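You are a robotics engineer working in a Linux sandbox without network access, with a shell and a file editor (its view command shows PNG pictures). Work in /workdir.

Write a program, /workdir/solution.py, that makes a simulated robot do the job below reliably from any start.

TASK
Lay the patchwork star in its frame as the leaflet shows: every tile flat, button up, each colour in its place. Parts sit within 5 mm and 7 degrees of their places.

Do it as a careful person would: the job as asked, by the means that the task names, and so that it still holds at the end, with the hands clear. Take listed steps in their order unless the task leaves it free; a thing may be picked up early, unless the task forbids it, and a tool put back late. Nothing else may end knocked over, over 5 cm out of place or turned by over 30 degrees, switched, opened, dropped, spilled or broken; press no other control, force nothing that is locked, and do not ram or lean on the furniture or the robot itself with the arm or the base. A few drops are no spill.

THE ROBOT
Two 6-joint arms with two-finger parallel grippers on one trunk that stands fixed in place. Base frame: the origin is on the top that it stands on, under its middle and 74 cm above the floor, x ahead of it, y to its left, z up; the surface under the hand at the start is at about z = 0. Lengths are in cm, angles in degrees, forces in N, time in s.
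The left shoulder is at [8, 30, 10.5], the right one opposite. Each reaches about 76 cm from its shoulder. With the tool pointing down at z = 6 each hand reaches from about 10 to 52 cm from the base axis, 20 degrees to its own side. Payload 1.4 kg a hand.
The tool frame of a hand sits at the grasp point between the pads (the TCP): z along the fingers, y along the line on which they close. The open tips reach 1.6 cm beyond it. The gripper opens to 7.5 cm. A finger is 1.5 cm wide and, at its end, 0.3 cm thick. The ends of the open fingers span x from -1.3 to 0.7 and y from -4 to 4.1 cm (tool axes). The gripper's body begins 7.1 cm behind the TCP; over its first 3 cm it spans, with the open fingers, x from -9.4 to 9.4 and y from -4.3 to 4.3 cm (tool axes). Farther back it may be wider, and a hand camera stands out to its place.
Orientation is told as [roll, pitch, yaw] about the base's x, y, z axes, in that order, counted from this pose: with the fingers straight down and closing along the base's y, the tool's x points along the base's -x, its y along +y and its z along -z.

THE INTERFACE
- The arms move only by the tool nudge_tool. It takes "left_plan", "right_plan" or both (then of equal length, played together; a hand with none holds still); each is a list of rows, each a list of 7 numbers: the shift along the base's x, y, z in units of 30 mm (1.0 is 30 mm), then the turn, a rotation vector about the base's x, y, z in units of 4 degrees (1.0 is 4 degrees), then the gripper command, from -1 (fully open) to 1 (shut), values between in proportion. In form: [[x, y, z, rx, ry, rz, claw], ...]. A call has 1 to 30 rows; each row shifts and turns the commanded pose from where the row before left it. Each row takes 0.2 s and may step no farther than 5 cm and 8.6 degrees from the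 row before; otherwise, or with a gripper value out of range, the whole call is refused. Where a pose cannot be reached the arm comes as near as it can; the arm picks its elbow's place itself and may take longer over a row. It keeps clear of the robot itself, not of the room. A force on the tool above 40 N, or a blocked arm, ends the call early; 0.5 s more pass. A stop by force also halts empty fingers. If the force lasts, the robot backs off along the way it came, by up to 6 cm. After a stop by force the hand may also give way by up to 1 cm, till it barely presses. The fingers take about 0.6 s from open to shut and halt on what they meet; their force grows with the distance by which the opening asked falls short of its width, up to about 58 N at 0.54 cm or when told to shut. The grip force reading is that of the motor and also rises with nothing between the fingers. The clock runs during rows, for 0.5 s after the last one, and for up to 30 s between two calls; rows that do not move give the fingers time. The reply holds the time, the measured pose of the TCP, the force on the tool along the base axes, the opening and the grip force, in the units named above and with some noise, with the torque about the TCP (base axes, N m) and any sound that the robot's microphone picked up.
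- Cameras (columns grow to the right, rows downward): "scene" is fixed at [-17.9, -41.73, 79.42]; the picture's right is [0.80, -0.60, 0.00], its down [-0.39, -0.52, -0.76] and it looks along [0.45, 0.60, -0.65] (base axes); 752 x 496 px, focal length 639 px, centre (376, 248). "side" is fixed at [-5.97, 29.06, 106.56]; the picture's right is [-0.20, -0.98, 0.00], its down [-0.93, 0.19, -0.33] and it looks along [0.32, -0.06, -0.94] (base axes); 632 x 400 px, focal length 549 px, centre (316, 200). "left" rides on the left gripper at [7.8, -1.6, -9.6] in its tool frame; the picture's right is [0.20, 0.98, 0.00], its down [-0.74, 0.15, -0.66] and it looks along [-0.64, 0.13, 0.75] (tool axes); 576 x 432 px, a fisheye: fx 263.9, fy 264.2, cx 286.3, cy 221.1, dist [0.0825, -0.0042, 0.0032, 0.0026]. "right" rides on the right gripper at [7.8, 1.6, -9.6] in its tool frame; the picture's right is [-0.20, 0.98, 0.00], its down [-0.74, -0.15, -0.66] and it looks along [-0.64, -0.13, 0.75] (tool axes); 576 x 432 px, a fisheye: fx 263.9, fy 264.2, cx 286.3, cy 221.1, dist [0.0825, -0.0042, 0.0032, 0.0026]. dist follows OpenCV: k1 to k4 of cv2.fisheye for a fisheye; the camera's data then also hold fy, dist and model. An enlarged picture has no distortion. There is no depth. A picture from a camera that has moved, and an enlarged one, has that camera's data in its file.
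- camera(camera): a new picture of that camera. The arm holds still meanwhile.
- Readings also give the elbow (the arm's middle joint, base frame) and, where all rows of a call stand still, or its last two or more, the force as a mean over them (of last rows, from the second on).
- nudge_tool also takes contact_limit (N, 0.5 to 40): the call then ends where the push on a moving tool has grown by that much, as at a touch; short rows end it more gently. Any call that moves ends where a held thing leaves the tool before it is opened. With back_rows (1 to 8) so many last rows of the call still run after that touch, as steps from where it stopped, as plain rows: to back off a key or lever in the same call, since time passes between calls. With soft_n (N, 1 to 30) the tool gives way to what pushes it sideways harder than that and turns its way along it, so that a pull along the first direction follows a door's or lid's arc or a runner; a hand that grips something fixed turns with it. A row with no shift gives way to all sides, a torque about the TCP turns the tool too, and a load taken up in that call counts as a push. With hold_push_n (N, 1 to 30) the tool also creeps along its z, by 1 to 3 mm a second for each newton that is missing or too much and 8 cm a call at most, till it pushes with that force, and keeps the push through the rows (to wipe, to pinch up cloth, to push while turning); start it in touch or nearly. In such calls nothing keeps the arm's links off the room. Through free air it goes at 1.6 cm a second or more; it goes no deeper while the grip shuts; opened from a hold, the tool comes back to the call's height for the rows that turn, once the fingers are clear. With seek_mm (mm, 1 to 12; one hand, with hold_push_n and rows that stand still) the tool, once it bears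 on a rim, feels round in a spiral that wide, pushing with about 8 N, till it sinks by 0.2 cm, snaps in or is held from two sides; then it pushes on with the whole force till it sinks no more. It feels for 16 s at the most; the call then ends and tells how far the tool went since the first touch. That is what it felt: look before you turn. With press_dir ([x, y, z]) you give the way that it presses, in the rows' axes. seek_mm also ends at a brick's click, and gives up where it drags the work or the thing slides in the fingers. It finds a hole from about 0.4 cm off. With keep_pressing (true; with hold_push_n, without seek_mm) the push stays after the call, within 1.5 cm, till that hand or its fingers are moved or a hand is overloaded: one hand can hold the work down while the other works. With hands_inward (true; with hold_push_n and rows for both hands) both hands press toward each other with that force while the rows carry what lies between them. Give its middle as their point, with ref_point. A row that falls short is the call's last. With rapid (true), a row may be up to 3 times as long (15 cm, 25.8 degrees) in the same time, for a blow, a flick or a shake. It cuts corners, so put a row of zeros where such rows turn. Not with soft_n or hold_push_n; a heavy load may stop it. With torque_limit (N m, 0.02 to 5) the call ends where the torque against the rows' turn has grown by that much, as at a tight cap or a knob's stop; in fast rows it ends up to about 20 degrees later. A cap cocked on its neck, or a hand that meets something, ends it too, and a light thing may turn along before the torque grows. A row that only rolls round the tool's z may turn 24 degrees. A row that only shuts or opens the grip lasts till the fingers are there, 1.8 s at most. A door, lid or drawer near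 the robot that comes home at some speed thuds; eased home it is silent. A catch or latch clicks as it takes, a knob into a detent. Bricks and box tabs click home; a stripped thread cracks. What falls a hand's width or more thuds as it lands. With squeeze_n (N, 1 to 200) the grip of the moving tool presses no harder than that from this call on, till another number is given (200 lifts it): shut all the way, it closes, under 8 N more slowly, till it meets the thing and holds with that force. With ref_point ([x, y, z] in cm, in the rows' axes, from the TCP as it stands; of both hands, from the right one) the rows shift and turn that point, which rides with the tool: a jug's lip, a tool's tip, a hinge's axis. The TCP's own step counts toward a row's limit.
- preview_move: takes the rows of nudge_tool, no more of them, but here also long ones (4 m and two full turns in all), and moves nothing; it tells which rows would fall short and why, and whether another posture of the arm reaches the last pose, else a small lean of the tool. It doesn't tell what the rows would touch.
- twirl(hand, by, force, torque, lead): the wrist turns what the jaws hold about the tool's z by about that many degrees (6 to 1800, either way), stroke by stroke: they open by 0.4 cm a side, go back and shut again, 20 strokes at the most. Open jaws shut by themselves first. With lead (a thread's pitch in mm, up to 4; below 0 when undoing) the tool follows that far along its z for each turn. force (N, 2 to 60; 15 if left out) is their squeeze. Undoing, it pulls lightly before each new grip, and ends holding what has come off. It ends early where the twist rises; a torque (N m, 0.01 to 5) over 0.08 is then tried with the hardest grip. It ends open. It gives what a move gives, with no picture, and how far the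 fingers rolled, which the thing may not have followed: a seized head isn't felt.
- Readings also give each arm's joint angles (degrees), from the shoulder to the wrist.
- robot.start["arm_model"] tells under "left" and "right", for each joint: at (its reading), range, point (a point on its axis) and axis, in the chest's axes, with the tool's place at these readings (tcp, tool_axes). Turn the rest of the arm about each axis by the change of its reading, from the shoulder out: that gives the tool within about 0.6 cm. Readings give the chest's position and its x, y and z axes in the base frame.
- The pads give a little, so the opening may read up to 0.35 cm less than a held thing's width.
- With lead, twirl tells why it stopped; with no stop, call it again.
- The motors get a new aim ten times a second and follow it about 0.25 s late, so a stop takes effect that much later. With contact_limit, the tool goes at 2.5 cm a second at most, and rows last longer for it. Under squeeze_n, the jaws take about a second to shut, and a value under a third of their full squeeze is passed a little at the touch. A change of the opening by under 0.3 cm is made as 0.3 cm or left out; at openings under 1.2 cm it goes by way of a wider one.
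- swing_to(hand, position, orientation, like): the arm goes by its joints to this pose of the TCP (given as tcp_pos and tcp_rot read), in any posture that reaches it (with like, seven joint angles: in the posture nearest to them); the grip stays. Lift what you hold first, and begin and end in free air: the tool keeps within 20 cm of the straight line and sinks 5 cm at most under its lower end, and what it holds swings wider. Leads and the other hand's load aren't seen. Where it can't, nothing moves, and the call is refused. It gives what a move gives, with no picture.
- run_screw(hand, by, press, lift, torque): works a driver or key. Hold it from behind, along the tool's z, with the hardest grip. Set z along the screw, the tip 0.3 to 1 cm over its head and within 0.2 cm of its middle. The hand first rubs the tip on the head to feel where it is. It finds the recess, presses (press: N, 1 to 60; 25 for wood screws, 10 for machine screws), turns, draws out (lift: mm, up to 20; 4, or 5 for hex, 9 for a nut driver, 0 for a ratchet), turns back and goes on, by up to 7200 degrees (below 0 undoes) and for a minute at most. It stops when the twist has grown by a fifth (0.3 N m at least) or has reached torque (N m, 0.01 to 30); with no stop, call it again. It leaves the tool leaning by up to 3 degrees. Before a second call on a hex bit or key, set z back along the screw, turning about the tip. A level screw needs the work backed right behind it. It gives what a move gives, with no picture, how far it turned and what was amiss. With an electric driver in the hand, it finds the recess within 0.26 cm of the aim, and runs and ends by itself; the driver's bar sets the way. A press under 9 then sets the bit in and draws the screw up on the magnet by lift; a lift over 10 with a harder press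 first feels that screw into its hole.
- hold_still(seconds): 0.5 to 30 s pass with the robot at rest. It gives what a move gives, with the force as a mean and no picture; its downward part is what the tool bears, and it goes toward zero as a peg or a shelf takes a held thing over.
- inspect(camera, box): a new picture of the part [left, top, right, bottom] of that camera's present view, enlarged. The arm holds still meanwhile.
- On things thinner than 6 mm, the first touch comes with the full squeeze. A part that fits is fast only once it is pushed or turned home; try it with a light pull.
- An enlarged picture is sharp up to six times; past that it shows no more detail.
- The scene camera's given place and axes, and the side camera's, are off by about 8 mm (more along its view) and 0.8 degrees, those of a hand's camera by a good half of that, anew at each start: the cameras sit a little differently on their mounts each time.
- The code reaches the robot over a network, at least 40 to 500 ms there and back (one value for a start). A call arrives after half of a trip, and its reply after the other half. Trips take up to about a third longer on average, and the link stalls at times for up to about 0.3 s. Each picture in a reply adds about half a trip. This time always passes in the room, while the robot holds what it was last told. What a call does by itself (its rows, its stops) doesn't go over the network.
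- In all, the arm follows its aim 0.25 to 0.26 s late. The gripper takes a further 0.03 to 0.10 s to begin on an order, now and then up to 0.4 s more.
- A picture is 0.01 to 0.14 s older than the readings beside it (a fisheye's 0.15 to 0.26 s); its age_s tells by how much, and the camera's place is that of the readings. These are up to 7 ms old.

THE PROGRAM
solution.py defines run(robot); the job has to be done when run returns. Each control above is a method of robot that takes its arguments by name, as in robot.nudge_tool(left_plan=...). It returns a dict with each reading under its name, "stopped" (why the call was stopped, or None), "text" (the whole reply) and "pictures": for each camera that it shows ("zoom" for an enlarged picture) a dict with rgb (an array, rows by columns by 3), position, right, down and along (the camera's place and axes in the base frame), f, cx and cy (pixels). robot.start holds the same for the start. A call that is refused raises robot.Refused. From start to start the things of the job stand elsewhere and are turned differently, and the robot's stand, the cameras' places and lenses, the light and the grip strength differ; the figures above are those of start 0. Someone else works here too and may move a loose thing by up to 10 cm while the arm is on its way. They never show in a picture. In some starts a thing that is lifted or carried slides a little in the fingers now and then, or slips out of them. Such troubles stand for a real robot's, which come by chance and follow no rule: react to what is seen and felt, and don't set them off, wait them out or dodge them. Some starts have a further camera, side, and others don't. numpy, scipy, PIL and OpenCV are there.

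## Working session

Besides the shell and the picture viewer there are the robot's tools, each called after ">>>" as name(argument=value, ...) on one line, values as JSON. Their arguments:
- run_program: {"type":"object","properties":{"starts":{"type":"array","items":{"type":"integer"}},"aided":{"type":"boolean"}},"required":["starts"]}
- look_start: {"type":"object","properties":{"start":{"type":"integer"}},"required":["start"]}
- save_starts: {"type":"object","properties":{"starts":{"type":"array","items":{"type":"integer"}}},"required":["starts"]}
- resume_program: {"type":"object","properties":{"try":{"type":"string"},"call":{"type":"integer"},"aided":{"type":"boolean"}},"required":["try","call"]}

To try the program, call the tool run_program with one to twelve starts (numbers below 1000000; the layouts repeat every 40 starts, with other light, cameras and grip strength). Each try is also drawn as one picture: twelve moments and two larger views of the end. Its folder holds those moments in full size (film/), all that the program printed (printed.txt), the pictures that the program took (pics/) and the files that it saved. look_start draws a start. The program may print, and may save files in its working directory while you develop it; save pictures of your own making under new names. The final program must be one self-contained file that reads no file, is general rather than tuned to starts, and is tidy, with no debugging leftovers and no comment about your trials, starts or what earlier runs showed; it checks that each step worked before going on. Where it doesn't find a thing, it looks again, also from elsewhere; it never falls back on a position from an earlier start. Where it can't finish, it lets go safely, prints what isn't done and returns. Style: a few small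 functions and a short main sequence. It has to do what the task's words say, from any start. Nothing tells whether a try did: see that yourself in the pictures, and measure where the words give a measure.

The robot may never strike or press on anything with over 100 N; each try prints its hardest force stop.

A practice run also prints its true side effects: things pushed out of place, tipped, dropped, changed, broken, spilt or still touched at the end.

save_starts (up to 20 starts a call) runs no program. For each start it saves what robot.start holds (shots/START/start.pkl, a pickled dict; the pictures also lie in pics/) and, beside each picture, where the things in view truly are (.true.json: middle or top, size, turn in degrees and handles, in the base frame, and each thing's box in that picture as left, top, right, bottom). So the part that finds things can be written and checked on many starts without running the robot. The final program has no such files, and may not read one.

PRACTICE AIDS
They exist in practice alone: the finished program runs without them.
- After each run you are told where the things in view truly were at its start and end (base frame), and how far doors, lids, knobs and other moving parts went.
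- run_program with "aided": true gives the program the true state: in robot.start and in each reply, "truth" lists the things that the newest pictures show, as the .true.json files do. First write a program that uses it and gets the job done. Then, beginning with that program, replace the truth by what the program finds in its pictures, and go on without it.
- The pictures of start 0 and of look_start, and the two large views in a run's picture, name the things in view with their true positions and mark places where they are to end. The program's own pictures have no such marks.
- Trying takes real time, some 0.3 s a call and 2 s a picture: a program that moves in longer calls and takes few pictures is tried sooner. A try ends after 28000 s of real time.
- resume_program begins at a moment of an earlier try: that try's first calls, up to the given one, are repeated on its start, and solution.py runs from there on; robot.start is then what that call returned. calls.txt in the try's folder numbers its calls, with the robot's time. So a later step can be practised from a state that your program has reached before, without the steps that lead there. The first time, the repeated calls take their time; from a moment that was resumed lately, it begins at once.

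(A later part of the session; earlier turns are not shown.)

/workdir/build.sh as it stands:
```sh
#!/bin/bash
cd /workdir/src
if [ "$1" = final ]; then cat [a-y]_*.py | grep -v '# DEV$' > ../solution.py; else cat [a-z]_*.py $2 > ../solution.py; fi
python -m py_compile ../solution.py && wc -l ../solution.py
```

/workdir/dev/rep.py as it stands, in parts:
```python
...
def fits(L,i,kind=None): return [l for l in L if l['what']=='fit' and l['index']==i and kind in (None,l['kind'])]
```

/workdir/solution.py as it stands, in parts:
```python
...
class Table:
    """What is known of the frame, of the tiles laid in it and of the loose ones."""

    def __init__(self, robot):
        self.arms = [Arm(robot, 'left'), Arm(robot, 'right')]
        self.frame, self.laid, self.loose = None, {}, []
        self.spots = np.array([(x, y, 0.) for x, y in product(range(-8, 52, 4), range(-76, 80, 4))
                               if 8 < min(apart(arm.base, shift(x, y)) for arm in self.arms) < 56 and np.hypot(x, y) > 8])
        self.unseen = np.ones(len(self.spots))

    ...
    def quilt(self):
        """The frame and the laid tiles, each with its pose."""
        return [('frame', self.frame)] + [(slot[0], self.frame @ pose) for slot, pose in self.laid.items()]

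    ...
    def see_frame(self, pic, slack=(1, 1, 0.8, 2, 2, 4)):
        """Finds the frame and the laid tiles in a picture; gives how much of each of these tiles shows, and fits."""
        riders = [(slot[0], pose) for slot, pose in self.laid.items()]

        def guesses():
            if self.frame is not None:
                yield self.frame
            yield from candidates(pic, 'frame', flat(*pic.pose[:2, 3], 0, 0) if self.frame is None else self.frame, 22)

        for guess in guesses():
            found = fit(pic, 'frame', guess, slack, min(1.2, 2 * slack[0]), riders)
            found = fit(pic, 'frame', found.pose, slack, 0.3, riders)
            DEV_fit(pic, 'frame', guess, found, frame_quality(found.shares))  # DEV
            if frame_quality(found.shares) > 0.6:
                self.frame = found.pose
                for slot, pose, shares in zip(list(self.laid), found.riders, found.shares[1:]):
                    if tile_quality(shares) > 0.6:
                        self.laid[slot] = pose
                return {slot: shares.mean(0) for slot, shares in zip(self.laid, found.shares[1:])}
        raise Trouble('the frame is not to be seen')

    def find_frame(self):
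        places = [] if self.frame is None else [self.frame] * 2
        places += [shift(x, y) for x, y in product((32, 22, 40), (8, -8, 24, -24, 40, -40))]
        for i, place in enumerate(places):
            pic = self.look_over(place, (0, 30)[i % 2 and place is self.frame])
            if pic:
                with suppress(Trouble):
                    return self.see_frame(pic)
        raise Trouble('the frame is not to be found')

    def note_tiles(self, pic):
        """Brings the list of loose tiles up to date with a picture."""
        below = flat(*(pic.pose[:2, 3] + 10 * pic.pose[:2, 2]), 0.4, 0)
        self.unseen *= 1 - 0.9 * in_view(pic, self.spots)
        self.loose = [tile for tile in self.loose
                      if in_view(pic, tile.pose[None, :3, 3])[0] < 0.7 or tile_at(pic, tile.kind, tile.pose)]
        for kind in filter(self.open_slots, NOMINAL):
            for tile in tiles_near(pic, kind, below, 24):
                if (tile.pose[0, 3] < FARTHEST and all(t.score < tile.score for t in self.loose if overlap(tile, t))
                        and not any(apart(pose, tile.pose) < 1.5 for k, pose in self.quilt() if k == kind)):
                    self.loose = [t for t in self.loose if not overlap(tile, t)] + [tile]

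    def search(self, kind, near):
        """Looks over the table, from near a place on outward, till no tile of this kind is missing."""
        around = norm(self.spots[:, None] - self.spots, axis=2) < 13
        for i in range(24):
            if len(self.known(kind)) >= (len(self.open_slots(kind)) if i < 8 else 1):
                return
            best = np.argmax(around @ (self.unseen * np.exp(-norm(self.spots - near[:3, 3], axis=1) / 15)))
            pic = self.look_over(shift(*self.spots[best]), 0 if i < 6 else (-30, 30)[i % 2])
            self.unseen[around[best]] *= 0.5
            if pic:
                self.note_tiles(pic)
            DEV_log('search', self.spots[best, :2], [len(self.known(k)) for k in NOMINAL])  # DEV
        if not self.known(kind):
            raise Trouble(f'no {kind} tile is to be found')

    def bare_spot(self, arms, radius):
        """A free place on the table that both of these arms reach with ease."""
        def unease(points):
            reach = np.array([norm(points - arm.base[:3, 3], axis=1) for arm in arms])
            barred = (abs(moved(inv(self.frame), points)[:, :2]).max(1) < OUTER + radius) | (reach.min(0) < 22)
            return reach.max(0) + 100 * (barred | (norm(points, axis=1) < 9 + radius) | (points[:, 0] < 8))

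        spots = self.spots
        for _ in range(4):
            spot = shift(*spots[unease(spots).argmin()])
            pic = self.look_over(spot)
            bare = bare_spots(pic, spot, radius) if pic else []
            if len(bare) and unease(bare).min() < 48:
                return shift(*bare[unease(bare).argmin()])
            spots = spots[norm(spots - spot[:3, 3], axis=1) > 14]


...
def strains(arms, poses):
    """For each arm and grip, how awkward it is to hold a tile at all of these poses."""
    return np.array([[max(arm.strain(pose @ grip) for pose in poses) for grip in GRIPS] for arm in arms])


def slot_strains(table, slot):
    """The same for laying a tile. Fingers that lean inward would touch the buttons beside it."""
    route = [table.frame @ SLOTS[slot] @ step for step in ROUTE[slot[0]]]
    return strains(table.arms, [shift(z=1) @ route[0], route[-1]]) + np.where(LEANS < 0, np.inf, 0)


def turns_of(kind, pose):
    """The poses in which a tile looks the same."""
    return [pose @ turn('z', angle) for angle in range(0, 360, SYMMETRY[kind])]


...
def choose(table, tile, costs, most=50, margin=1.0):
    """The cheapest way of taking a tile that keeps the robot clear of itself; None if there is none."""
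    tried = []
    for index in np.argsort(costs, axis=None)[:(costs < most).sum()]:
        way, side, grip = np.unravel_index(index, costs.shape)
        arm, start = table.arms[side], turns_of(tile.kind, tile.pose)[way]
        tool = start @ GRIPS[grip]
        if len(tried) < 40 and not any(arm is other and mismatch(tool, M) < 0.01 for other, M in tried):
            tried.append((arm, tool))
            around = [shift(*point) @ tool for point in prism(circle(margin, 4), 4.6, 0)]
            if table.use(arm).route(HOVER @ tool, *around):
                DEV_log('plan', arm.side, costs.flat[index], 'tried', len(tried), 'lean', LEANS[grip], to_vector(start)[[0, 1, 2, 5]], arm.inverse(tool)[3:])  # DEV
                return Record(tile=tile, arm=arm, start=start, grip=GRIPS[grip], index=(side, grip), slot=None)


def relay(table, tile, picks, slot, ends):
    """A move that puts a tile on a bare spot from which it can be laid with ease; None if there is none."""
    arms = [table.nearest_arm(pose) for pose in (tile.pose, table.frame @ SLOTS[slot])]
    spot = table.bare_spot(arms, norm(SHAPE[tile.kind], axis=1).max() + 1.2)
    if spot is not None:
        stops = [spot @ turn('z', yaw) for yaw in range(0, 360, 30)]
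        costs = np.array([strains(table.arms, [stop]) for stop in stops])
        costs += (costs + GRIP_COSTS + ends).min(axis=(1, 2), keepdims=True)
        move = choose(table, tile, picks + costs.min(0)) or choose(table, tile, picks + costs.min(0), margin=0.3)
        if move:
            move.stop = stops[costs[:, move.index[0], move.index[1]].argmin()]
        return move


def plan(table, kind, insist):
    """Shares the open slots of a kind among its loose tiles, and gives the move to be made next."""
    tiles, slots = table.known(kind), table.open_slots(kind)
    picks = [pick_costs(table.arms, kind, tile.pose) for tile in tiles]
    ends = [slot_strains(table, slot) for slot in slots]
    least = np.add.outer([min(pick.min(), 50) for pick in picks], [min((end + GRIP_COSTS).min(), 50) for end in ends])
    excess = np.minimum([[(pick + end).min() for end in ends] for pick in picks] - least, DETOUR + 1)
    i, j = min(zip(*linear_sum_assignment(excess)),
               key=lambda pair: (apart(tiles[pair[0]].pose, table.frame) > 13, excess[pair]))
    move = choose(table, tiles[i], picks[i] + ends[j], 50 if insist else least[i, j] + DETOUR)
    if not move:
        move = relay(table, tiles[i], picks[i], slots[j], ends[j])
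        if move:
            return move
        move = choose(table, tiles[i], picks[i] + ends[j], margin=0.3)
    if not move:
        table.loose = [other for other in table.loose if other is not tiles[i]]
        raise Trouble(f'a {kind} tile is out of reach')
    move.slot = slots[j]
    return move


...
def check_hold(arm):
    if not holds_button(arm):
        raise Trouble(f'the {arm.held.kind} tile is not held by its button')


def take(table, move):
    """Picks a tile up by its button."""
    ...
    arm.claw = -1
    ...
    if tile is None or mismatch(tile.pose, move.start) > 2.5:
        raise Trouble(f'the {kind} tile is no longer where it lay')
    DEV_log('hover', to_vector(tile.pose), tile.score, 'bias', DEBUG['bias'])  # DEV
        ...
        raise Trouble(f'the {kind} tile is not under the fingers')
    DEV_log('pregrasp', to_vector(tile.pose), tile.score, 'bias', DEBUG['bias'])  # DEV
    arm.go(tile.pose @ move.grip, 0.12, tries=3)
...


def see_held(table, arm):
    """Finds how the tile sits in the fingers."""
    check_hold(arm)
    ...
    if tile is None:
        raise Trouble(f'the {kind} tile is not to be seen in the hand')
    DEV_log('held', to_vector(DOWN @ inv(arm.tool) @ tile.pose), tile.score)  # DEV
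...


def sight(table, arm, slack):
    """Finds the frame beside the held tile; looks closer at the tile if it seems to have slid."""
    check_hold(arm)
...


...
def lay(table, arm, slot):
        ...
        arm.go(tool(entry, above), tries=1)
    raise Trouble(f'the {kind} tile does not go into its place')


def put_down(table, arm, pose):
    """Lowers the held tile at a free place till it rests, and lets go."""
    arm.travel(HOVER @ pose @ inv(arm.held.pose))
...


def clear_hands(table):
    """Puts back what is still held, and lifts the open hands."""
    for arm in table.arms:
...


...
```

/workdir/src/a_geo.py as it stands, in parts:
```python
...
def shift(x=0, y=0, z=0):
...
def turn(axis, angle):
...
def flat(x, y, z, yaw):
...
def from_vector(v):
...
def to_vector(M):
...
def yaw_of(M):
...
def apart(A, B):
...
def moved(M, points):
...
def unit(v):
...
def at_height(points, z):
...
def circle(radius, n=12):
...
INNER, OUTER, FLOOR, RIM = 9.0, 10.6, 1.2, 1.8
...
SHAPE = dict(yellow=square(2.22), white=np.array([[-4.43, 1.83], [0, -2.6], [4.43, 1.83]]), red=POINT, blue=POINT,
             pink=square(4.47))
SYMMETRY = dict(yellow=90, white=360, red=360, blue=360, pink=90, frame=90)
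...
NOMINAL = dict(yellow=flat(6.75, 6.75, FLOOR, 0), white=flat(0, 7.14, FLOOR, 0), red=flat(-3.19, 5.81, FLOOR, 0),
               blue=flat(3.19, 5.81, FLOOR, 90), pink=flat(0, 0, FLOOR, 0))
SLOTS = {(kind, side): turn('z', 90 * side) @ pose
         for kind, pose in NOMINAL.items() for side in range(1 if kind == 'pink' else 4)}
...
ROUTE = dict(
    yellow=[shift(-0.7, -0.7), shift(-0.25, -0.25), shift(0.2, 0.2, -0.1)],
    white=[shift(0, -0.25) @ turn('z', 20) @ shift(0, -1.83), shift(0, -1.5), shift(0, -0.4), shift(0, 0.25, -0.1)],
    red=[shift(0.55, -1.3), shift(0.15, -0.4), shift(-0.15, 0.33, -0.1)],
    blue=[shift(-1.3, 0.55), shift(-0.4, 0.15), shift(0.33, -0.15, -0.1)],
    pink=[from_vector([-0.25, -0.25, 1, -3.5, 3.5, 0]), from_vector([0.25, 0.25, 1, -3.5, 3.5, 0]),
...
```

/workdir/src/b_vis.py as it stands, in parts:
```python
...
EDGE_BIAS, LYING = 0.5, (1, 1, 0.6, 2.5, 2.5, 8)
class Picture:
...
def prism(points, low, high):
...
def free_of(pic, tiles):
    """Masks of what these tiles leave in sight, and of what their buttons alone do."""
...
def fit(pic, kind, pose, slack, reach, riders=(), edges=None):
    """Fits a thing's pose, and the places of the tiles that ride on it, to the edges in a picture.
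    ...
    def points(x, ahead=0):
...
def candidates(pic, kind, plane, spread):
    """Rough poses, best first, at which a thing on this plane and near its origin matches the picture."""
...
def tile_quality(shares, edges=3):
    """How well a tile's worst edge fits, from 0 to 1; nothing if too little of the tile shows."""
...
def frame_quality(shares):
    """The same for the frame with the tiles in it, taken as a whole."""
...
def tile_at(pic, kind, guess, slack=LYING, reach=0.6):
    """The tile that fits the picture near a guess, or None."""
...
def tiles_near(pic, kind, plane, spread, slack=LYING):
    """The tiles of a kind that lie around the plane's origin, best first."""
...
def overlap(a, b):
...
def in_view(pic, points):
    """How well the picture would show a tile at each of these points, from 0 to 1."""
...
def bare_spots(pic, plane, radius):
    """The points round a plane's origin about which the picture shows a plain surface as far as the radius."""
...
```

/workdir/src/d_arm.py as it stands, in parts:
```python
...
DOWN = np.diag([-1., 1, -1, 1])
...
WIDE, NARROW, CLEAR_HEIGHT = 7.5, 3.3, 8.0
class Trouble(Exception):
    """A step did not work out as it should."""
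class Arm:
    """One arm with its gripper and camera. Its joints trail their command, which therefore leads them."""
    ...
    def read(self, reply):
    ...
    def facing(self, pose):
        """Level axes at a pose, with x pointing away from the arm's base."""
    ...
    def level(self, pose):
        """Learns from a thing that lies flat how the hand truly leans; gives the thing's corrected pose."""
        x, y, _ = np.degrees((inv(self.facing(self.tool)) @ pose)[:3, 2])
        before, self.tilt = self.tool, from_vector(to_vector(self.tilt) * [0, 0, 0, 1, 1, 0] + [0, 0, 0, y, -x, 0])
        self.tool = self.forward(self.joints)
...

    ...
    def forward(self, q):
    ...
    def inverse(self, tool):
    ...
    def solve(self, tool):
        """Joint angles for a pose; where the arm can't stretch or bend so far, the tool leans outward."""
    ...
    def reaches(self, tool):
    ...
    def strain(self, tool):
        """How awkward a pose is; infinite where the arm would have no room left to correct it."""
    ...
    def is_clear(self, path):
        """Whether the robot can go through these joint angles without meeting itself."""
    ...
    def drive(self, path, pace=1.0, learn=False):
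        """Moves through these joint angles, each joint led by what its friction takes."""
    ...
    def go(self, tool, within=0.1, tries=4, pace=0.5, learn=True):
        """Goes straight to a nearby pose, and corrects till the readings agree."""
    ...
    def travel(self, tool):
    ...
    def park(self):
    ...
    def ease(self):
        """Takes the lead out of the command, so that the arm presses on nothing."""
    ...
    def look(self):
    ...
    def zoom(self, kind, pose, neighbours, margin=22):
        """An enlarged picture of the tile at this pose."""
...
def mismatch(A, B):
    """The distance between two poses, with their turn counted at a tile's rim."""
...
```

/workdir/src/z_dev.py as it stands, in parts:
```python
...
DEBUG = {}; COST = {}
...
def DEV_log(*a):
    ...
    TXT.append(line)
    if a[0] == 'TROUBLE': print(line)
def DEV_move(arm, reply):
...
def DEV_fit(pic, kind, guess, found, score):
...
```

```bash
cd /workdir; python - <<'EOF'
p='src/d_arm.py'; s=open(p).read()
def rep(a,b,cnt=1):
    global s
    assert s.count(a)>=1,a
    s=s.replace(a,b,cnt)
rep("from_vector(to_vector(self.tilt) * [0, 0, 0, 1, 1, 0] + [0, 0, 0, y, -x, 0])","from_vector(to_vector(self.tilt) + [0, 0, 0, y, -x, 0])")
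open(p,'w').write(s)
EOF
cat > src/e_task.py <<'EOF'

# ---------------------------------------------------------------- the table

FARTHEST = 51.5
ROUGH, FINE, ASKEW = (1, 1, 0.8, 3, 3, 4), (0.3, 0.3, 0.15, 0.6, 0.6, 1), (1, 1, 1, 12, 12, 12)


def shortfall(slot, pose):
    """How far a tile, at this pose in the frame, could still be pushed home."""
    return -(inv(SLOTS[slot]) @ pose)[:2, 3] @ unit(ROUTE[slot[0]][-1][:2, 3]) * (slot[0] != 'pink')


def in_place(slot, pose):
    error = inv(SLOTS[slot]) @ pose
    return norm(error[:2, 3]) < 0.42 and abs(yaw_of(error)) < 5


class Table:
    """What is known of the frame, of the tiles laid in it and of the loose ones."""

    def __init__(self, robot):
        self.arms = [Arm(robot, 'left'), Arm(robot, 'right')]
        self.frame, self.laid, self.loose, self.mirages, self.sources = None, {}, [], [], {}
        self.busy, self.sought, self.shunned, self.relayed, self.jammed = self.arms[0], set(), [], False, False
        self.spots = np.array([(x, y, 0.) for x, y in product(range(-8, 52, 4), range(-76, 80, 4))
                               if 8 < min(apart(arm.base, shift(x, y)) for arm in self.arms) < 56 and np.hypot(x, y) > 8])
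        self.unseen = np.ones(len(self.spots))

    def use(self, arm):
        for other in self.arms:
            if other is not arm:
                other.park()
        self.busy = arm
        return arm

    def nearest_arm(self, pose):
        return min(self.arms, key=lambda arm: apart(arm.base, pose))

    def open_slots(self, kind):
        return [slot for slot in SLOTS if slot[0] == kind and slot not in self.laid]

    def known(self, kind):
        """The loose tiles of a kind: the surest ones, as many as are still to be laid."""
        tiles = sorted((tile for tile in self.loose if tile.kind == kind), key=lambda tile: -tile.score)
        return tiles[:len(self.open_slots(kind))]

    def quilt(self):
        """The frame and the laid tiles, each with its pose."""
        return [('frame', self.frame)] + [(slot[0], self.frame @ pose) for slot, pose in self.laid.items()]

    def look_over(self, spot, roll=0, arm=None):
        """A picture from high above a spot; None if the arm can't get there."""
        arm = self.use(arm or self.nearest_arm(spot))
        reach = apart(arm.base, spot)
        tool = arm.facing(shift(*spot[:2, 3], 15)) @ flat(np.clip(reach, 18, 38) - reach, 0, 0, roll) @ DOWN
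        path = arm.route(tool)
        if path:
            arm.claw = -1
            arm.drive(path)
            return arm.look()

    def see_frame(self, pic, slack=ROUGH):
        """Finds the frame and the laid tiles in a picture; gives how much of each of these tiles shows, and fits."""
        riders = [(slot[0], pose) for slot, pose in self.laid.items()]

        def guesses():
            if self.frame is not None:
                yield self.frame
            yield from candidates(pic, 'frame', flat(*pic.pose[:2, 3], 0, 0) if self.frame is None else self.frame, 22)

        for guess in guesses():
            found = fit(pic, 'frame', guess, slack, min(1.2, 2 * slack[0]), riders)
            found = fit(pic, 'frame', found.pose, slack, 0.3, riders)
            DEV_fit(pic, 'frame', guess, found, frame_quality(found.shares))  # DEV
            if frame_quality(found.shares) > 0.6:
                self.frame = pic.arm.level(found.pose)
                pic.pose = self.frame @ inv(found.pose) @ pic.pose
                DEV_log('frame', pic.arm.side, to_vector(self.frame), frame_quality(found.shares), 'tilt', to_vector(pic.arm.tilt)[3:5])  # DEV
                for slot, pose, shares in zip(list(self.laid), found.riders, found.shares[1:]):
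                    if tile_quality(shares) > 0.6:
                        self.laid[slot] = pose
                return {slot: shares.mean(0) for slot, shares in zip(self.laid, found.shares[1:])}
            slack = ROUGH
        raise Trouble('the frame is not to be seen')

    def review(self, pic, play=0.25):
        """Counts those tiles as loose again that the picture does not show in their places."""
        for slot, (shown, good) in self.see_frame(pic).items():
            pose = self.laid[slot]
            if shown > 0.6 and (good < 0.35 * shown or shortfall(slot, pose) > play or not in_place(slot, pose)):
                DEV_log('STRUCK', slot, shown, good, to_vector(inv(SLOTS[slot]) @ pose))  # DEV
                self.loose.append(Record(kind=slot[0], pose=self.frame @ self.laid.pop(slot), score=1))
        DEV_log('laid', *[f'{k[0]}{i}:{shortfall((k, i), M):.2f}' for (k, i), M in self.laid.items()])  # DEV

    def find_frame(self, play=0.25):
        """Looks for the frame from above, first where it was last seen, and reviews what lies in it."""
        views = [] if self.frame is None else [(self.frame, 0), (self.frame, 30)]
        for view in views + [(shift(x, y), 0) for x, y in product((32, 22, 40), (8, -8, 24, -24, 40, -40))]:
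            pic = self.look_over(*view)
            if pic:
                with suppress(Trouble):
                    self.review(pic, play)
                    return self.note_tiles(pic)
        raise Trouble('the frame is not to be found')

    def survey(self):
        """Shows the frame to both hands, so that each learns how it leans."""
        self.find_frame()
        for arm in sorted(self.arms, key=lambda arm: -apart(arm.base, self.frame)):
            pic = self.look_over(self.frame, arm=arm)
            if pic:
                with suppress(Trouble):
                    self.see_frame(pic)
                    self.note_tiles(pic)

    def note_tiles(self, pic, slack=LYING):
        """Brings the list of loose tiles up to date with a picture."""
        below = flat(*(pic.pose[:2, 3] + 10 * pic.pose[:2, 2]), 0.4, 0)
        pic.neighbours = self.quilt()[1:]
        self.unseen *= 1 - 0.9 * in_view(pic, self.spots)
        self.loose = [tile for tile in self.loose if tile.score == 1 or in_view(pic, tile.pose[None, :3, 3])[0] < 0.7
                      or tile_at(pic, tile.kind, tile.pose)]
        for kind in filter(self.open_slots, NOMINAL):
            for tile in tiles_near(pic, kind, below, 24, slack):
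                rivals = [other for other in self.loose + self.mirages if overlap(tile, other)]
                if (tile.pose[0, 3] < FARTHEST and all(other.score < tile.score for other in rivals)
                        and not any(apart(pose, tile.pose) < 1.5 for k, pose in self.quilt() if k == kind)):
                    self.loose = [other for other in self.loose if not overlap(tile, other)] + [tile]

    def search(self, kind):
        """Looks over the table, from the frame outward: at first for all tiles of a kind, then for any."""
        around = norm(self.spots[:, None] - self.spots, axis=2) < 13
        thorough, self.sought = 8 * (kind not in self.sought), self.sought | {kind}
        for i in range(24):
            if len(self.known(kind)) >= (len(self.open_slots(kind)) if i < thorough else 1):
                return
            best = np.argmax(around @ (self.unseen * np.exp(-norm(self.spots - self.frame[:3, 3], axis=1) / 15)))
            pic = self.look_over(shift(*self.spots[best]), 0 if i < 6 else (-30, 30)[i % 2])
            self.unseen[around[best]] *= 0.5
            if pic:
                self.note_tiles(pic, LYING if i < 10 else ASKEW)
            DEV_log('search', self.spots[best, :2], [len(self.known(k)) for k in NOMINAL])  # DEV
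        if not self.known(kind):
            self.unseen[:] = 1
            raise Trouble(f'no {kind} tile is to be found')

    def bare_spot(self, arms, radius):
        """A free place on the table that both of these arms reach with ease."""
        def unease(points):
            reach = np.array([norm(points - arm.base[:3, 3], axis=1) for arm in arms])
            barred = (abs(moved(inv(self.frame), points)[:, :2]).max(1) < OUTER + radius) | (reach.min(0) < 22)
            return reach.max(0) + 100 * (barred | (norm(points, axis=1) < 9 + radius) | (points[:, 0] < 8))

        spots = self.spots
        for _ in range(4):
            spot = shift(*spots[unease(spots).argmin()])
            pic = self.look_over(spot)
            bare = bare_spots(pic, spot, radius) if pic else []
            if len(bare) and unease(bare).min() < 48:
                return shift(*bare[unease(bare).argmin()])
            spots = spots[norm(spots - spot[:3, 3], axis=1) > 14]


# ---------------------------------------------------------------- planning

HOVER = shift(z=4.6)
LEANS, YAWS = np.array(list(product((0, 8, 16, 24, -15, -30), range(0, 360, 15)))).T
GRIPS = [flat(0, 0, 1.8 + 0.012 * max(lean, 0), yaw) @ turn('y', -lean) @ DOWN @ shift(0.3, 0, -0.95)
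         for lean, yaw in zip(LEANS, YAWS)]
GRIP_COSTS, DETOUR = np.where(LEANS > 0, LEANS ** 2 / 100, -LEANS / 12), 2.5


def strains(arms, poses):
    """For each arm and grip, how awkward it is to hold a tile at all of these poses."""
    return np.array([[max(arm.strain(pose @ grip) for pose in poses) if apart(arm.base, poses[0]) < 62 else np.inf
                      for grip in GRIPS] for arm in arms])


def slot_strains(table, slot):
    """The same for laying a tile. Fingers that lean inward would touch the buttons beside it."""
    route = [table.frame @ SLOTS[slot] @ step for step in ROUTE[slot[0]]]
    return strains(table.arms, [shift(z=1) @ route[0], route[-1]]) + np.where(LEANS < 0, np.inf, 0)


def turns_of(kind, pose):
    """The poses in which a tile looks the same."""
    return [pose @ turn('z', angle) for angle in range(0, 360, SYMMETRY[kind])]


def pick_costs(arms, kind, pose):
    return np.array([strains(arms, [shift(z=0.3) @ M]) + GRIP_COSTS for M in turns_of(kind, pose)])


def choose(table, tile, costs, most=50, margin=1.2):
    """The cheapest way of taking a tile that keeps the robot clear of itself; None if there is none."""
    tried = []
    for index in np.argsort(costs, axis=None)[:(costs < most).sum()]:
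        way, side, grip = np.unravel_index(index, costs.shape)
        arm, start = table.arms[side], turns_of(tile.kind, tile.pose)[way]
        tool = start @ GRIPS[grip]
        if len(tried) < 40 and not any(arm is other and mismatch(tool, M) < near for other, M, near in tried + table.shunned):
            tried.append((arm, tool, 0.01))
            around = [shift(*point) @ tool for point in prism(circle(margin, 4), 4.6, 0)]
            if table.use(arm).route(HOVER @ tool, *around):
                DEV_log('plan', arm.side, costs.flat[index], 'tried', len(tried), 'lean', LEANS[grip], to_vector(start)[[0, 1, 2, 5]], arm.inverse(tool)[3:])  # DEV
                return Record(tile=tile, arm=arm, start=start, grip=GRIPS[grip], index=(side, grip), slot=None)


def relay(table, tile, picks, slot, ends):
    """A move that puts a tile on a bare spot from which it can be laid with ease; None if there is none."""
    arms = [table.nearest_arm(pose) for pose in (tile.pose, table.frame @ SLOTS[slot])]
    spot = table.bare_spot(arms, norm(SHAPE[tile.kind], axis=1).max() + 1.2)
    if spot is not None:
        stops = [spot @ turn('z', yaw) for yaw in range(0, 360, 30)]
        costs = np.array([strains(table.arms, [stop]) for stop in stops])
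        costs += (costs + GRIP_COSTS + ends).min(axis=(1, 2), keepdims=True)
        move = choose(table, tile, picks + costs.min(0)) or choose(table, tile, picks + costs.min(0), margin=0.3)
        if move:
            move.stop = stops[costs[:, move.index[0], move.index[1]].argmin()]
        return move


def plan(table, kind):
    """Shares the open slots of a kind among its loose tiles, and gives the move to be made next."""
    tiles, slots = table.known(kind), table.open_slots(kind)
    for tile, slot in product(tiles, slots):
        there = [mismatch(pose, table.frame @ SLOTS[slot]) < 1.2 for pose in turns_of(kind, tile.pose)]
        if any(there):
            costs = pick_costs(table.arms, kind, tile.pose) + slot_strains(table, slot)
            move = choose(table, tile, np.where(np.reshape(there, (-1, 1, 1)), costs, np.inf))
            if move:
                move.slot = slot
                return move
    picks = [pick_costs(table.arms, kind, tile.pose) for tile in tiles]
    ends = [slot_strains(table, slot) for slot in slots]
    least = np.add.outer([min(pick.min(), 50) for pick in picks], [min((end + GRIP_COSTS).min(), 50) for end in ends])
    excess = np.minimum([[(pick + end).min() for end in ends] for pick in picks] - least, DETOUR + 1)
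    i, j = min(zip(*linear_sum_assignment(excess)),
               key=lambda pair: (apart(tiles[pair[0]].pose, table.frame) > 13, excess[pair]))
    move = choose(table, tiles[i], picks[i] + ends[j], 50 if table.relayed else least[i, j] + DETOUR)
    if not move:
        move = relay(table, tiles[i], picks[i], slots[j], ends[j])
        if move:
            return move
        move = choose(table, tiles[i], picks[i] + ends[j], margin=0.3)
    if not move:
        table.loose, table.shunned = [other for other in table.loose if other is not tiles[i]], []
        raise Trouble(f'a {kind} tile is out of reach')
    move.slot = slots[j]
    return move


# ---------------------------------------------------------------- handling tiles

def holds_button(arm):
    return 0.8 < arm.opening < 1.9


def check_hold(arm):
    if not holds_button(arm):
        raise Trouble(f'the {arm.held.kind} tile is not held by its button')


def hover(table, move):
    """Brings the open hand over a loose tile, and gives the tile as it is seen from there."""
    arm, kind = move.arm, move.tile.kind
    arm.claw = -1
    arm.travel(HOVER @ move.start @ move.grip)
    table.loose = [tile for tile in table.loose if tile is not move.tile]
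    pic = arm.zoom(kind, move.start, table.quilt()[1:], 44)
    for slack in (LYING, ASKEW):
        tiles = tiles_near(pic, kind, move.start, 3.2, slack) + [tile_at(pic, kind, move.start, slack, 0.8)]
        for tile in filter(None, tiles):
            if not any(apart(pose, tile.pose) < 2.5 for _, pose in pic.neighbours):
                DEV_log('hover', to_vector(tile.pose), tile.score, 'off', apart(tile.pose, move.start), slack is ASKEW)  # DEV
                return tile
    if move.tile.score < 0.7:
        table.mirages.append(Record(kind=kind, pose=move.start, score=move.tile.score + 0.05))
    raise Trouble(f'the {kind} tile is no longer where it lay')


def take(table, move):
    """Grips a tile by its button."""
    arm, tile = move.arm, hover(table, move)
    tool = tile.pose @ move.grip
    if not (mismatch(tile.pose, move.start) < 4 and arm.reaches(tool) and arm.is_clear([arm.solve(tool)])):
        table.loose.append(tile)
        raise Trouble(f'the {tile.kind} tile needs another grip')
    table.shunned.append((arm, tool, 1.5))
    arm.claw = 1 - 2 * NARROW / WIDE
    if mismatch(tile.pose @ HOVER @ move.grip, arm.tool) > 0.6:
        arm.go(tile.pose @ shift(z=2.5) @ move.grip, tries=1)
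    arm.go(tile.pose @ shift(z=0.4) @ move.grip, 0.3, tries=2)
    tile = tile_at(arm.zoom(tile.kind, tile.pose, table.quilt()[1:]), tile.kind, tile.pose, (0.3, 0.3, 0.15, 1, 1, 2))
    if tile is None:
        raise Trouble(f'the {move.tile.kind} tile is not under the fingers')
    DEV_log('pregrasp', to_vector(tile.pose), tile.score, 'bias', DEBUG['bias'])  # DEV
    arm.go(tile.pose @ move.grip, 0.12, tries=3)
    if mismatch(arm.tool, tile.pose @ move.grip) > 0.5:
        raise Trouble(f'the fingers do not get to the {tile.kind} tile')
    if apart(tile.pose, table.frame) > 13 and tile.pose[2, 2] > 0.99 or tile.kind not in table.sources:
        table.sources[tile.kind] = tile.pose
    arm.held = Record(kind=tile.kind, pose=inv(arm.tool) @ tile.pose)
    arm.grip(0)
    check_hold(arm)
    table.shunned.pop()


def carry(arm, pose):
    """Lifts the held tile and takes it to a pose in the air."""
    if arm.tool[2, 3] < CLEAR_HEIGHT - 2:
        arm.go(HOVER @ arm.tool, tries=1)
        check_hold(arm)
    arm.travel(pose @ inv(arm.held.pose))
    check_hold(arm)


def see_held(table, arm):
    """Finds how the tile sits in the fingers."""
    check_hold(arm)
    kind, guess, slid = arm.held.kind, arm.tool @ arm.held.pose, (0.5, 0.5, 0.5, 8, 8, 15)
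    pic = arm.zoom(kind, guess, table.quilt()[1:])
    tile = (tile_at(pic, kind, guess, (0.2, 0.2, 0.2, 2, 2, 3), 0.4) or tile_at(pic, kind, guess, slid, 1)
            or next(iter(tiles_near(pic, kind, guess, 1.5, slid)), None))
    if tile is None:
        raise Trouble(f'the {kind} tile is not to be seen in the hand')
    DEV_log('held', to_vector(DOWN @ inv(arm.tool) @ tile.pose), tile.score)  # DEV
    arm.held.pose = inv(arm.tool) @ tile.pose


def sight(table, arm, slack):
    """Finds the frame beside the held tile; looks closer at the tile if it seems to have slid."""
    check_hold(arm)
    pic = arm.look()
    pic.neighbours = table.quilt()[1:]
    shown, good = fit(pic, arm.held.kind, arm.tool @ arm.held.pose, [0.005] * 6, 0.2).shares[0].sum(0)
    DEV_log('still', good / shown)  # DEV
    if good < 0.6 * shown:
        see_held(table, arm)
    pic.clear = free_of(pic, [(arm.held.kind, arm.tool @ arm.held.pose)])[0]
    table.see_frame(pic, slack)


def let_go(arm):
    arm.ease()
    arm.grip(2.8)
    arm.held = None
    arm.go(HOVER @ arm.tool, tries=1)


def tool_for(table, arm, slot, step, lift=0.):
    """The tool's pose that puts the held tile at a step of its way into a slot."""
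    return table.frame @ shift(z=lift) @ SLOTS[slot] @ step @ inv(arm.held.pose)


def enter(table, arm, slot, entry, route):
    """Lowers the held tile into the frame and slides it up to its slot; False if the frame has shifted."""
    above, low = 4 - entry[2, 3], 0.7 if slot[0] == 'pink' else 1.4
    carry(arm, tool_for(table, arm, slot, entry, above) @ arm.held.pose)
    see_held(table, arm)
    sight(table, arm, ROUGH)
    if mismatch(arm.tool, arm.forward(arm.solve(tool_for(table, arm, slot, entry, above)))) > 2.5:
        return False
    arm.go(tool_for(table, arm, slot, entry, above - 1), 1.05, tries=2)
    arm.go(tool_for(table, arm, slot, entry, low), 0.2, tries=2)
    sight(table, arm, FINE)
    arm.go(tool_for(table, arm, slot, entry, low), 0.15, tries=3)
    for step in (entry, *route):
        arm.go(tool_for(table, arm, slot, step), 0.15, tries=2, pace=0.25, learn=False)
    return True


def seat(table, arm, slot, home):
    """Pushes the held tile home and lets go of it, provided that it then lies flat in its place."""
    for push in (0, 0.4, 0.8):
        arm.go(tool_for(table, arm, slot, shift(*push * home[:2, 3]) @ home), 0.08, tries=1, pace=0.2, learn=False)
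        see_held(table, arm)
        sight(table, arm, FINE)
        pose = inv(table.frame) @ arm.tool @ arm.held.pose
        lies_flat = moved(pose, at_height(SHAPE[slot[0]], 0))[:, 2].max() < FLOOR + 0.52
        DEV_log('seat', slot, to_vector(inv(SLOTS[slot]) @ pose), shortfall(slot, pose), lies_flat)  # DEV
        if shortfall(slot, pose) < 0.08 or not lies_flat:
            break
    if lies_flat and in_place(slot, pose):
        let_go(arm)
        table.laid[slot] = flat(*pose[:2, 3], FLOOR, yaw_of(pose))
    return slot in table.laid


def lay(table, arm, slot):
    """Sets the held tile into its slot. The pink one tries each of its corners first in turn."""
    kind = slot[0]
    if mismatch(arm.tool @ arm.held.pose, table.frame @ SLOTS[slot]) < 1.5:
        sight(table, arm, ROUGH)
        if seat(table, arm, slot, ROUTE[kind][-1]):
            return
    for attempt in range(4):
        corner = turn('z', 90 * attempt * (kind == 'pink'))
        entry, *route, home = [corner @ step @ inv(corner) for step in ROUTE[kind]]
        if enter(table, arm, slot, entry, route) and seat(table, arm, slot, home):
            return
    table.jammed = True
    raise Trouble(f'the {kind} tile does not go into its place')


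def put_down(table, arm, pose):
    """Lowers the held tile at a free place till it rests, and lets go."""
    carry(arm, HOVER @ pose)
    for height in (2, *np.arange(1.2, -1.5, -0.4)):
        tool = shift(z=height) @ pose @ inv(arm.held.pose)
        arm.go(tool, tries=2 if height == 2 else 1, learn=height == 2)
        if height < 2 and arm.tool[2, 3] > tool[2, 3] + 0.3:
            break
    table.loose.append(Record(kind=arm.held.kind, pose=arm.tool @ arm.held.pose, score=0.9))
    let_go(arm)


def clear_hands(table):
    """Puts back what is still held, and lifts the open hands."""
    for arm in table.arms:
        if arm.held and holds_button(arm):
            put_down(table, arm, table.sources[arm.held.kind])
        elif arm.held or arm.tool[2, 3] < 6:
            let_go(arm)


# ---------------------------------------------------------------- the job

def lay_next(table):
    """Takes the next tile in the leaflet's order to its slot, or to a handier place on the way there."""
    kind = next(filter(table.open_slots, NOMINAL))
    table.search(kind)
    move = plan(table, kind)
    take(table, move)
    table.relayed = move.slot is None
    if table.relayed:
        put_down(table, move.arm, move.stop)
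    else:
        lay(table, move.arm, move.slot)
        table.review(move.arm.look())
    if len(table.laid) == len(SLOTS):
        table.find_frame()


def regroup(table):
    """After a mishap, frees the hands and looks afresh at the place where it happened."""
    place = table.busy.tool
    clear_hands(table)
    table.unseen[norm(table.spots[:, :2] - place[:2, 3], axis=1) < 15] = 1
    if apart(place, table.frame) < 20:
        table.find_frame(0.08 if table.jammed else 0.25)
    table.jammed, pic = False, table.look_over(place)
    if pic:
        table.note_tiles(pic)
        table.note_tiles(pic, ASKEW)


def lay_star(table):
    """Goes on till all tiles lie in their places, or till many moves in a row have brought nothing."""
    trouble, most, idle = None, 0, 0
    while trouble or len(table.laid) < len(SLOTS):
        most, idle = (len(table.laid), 0) if len(table.laid) > most else (most, idle + 1)
        if idle > 24:
            raise trouble or Trouble('the tiles do not stay in their places')
        try:
            trouble = regroup(table) if trouble else lay_next(table)
        except Trouble as mishap:
            DEV_log('TROUBLE', mishap)  # DEV
            trouble = mishap


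def run(robot):
    table = Table(robot)
    try:
        table.survey()
        lay_star(table)
        print('The star is laid.')
    except Trouble as trouble:
        print(f'Not done: {trouble}. Still to be laid:', [slot[0] for slot in SLOTS if slot not in table.laid])
    for step in (lambda: clear_hands(table), *(arm.park for arm in table.arms)):
        with suppress(Trouble):
            step()
EOF
sed -i "s/if a\[0\] == 'TROUBLE': print(line)/if a[0] in ('TROUBLE', 'STRUCK'): print(line[:110])/" src/z_dev.py
./build.sh dev; cd dev; (time timeout 550 python mock.py 0) 2>&1 | tail -20 & (time timeout 550 python mock.py 22 "[('slip',3),('slip',7)]") 2>&1 | tail -20; wait
```

```text
1159 ../solution.py
The star is laid.
real 109 cpu 112 sim 907.6000000000365 {'preview_move': (103, 0), 'nudge_tool': (315, 5), 'camera': (83, 8), 'inspect': (75, 7)} from 03:59:59
verdict [0.12 0.65]

real	1m50.975s
user	1m51.820s
sys	0m0.846s
slip yellow [ 31.9 -34. ]
[120 p36 t186] TROUBLE the right arm was held up (lost)
slip white [23.1 35.3]
[241 p71 t369] TROUBLE the left arm was held up (lost)
The star is laid.
real 128 cpu 131 sim 969.3000000000469 {'preview_move': (115, 0), 'nudge_tool': (326, 5), 'camera': (98, 10), 'inspect': (87, 9), 'swing_to': (2, 0)} from 03:59:59
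verdict [0.25 2.38]

real	2m10.112s
user	2m10.301s
sys	0m0.972s
```

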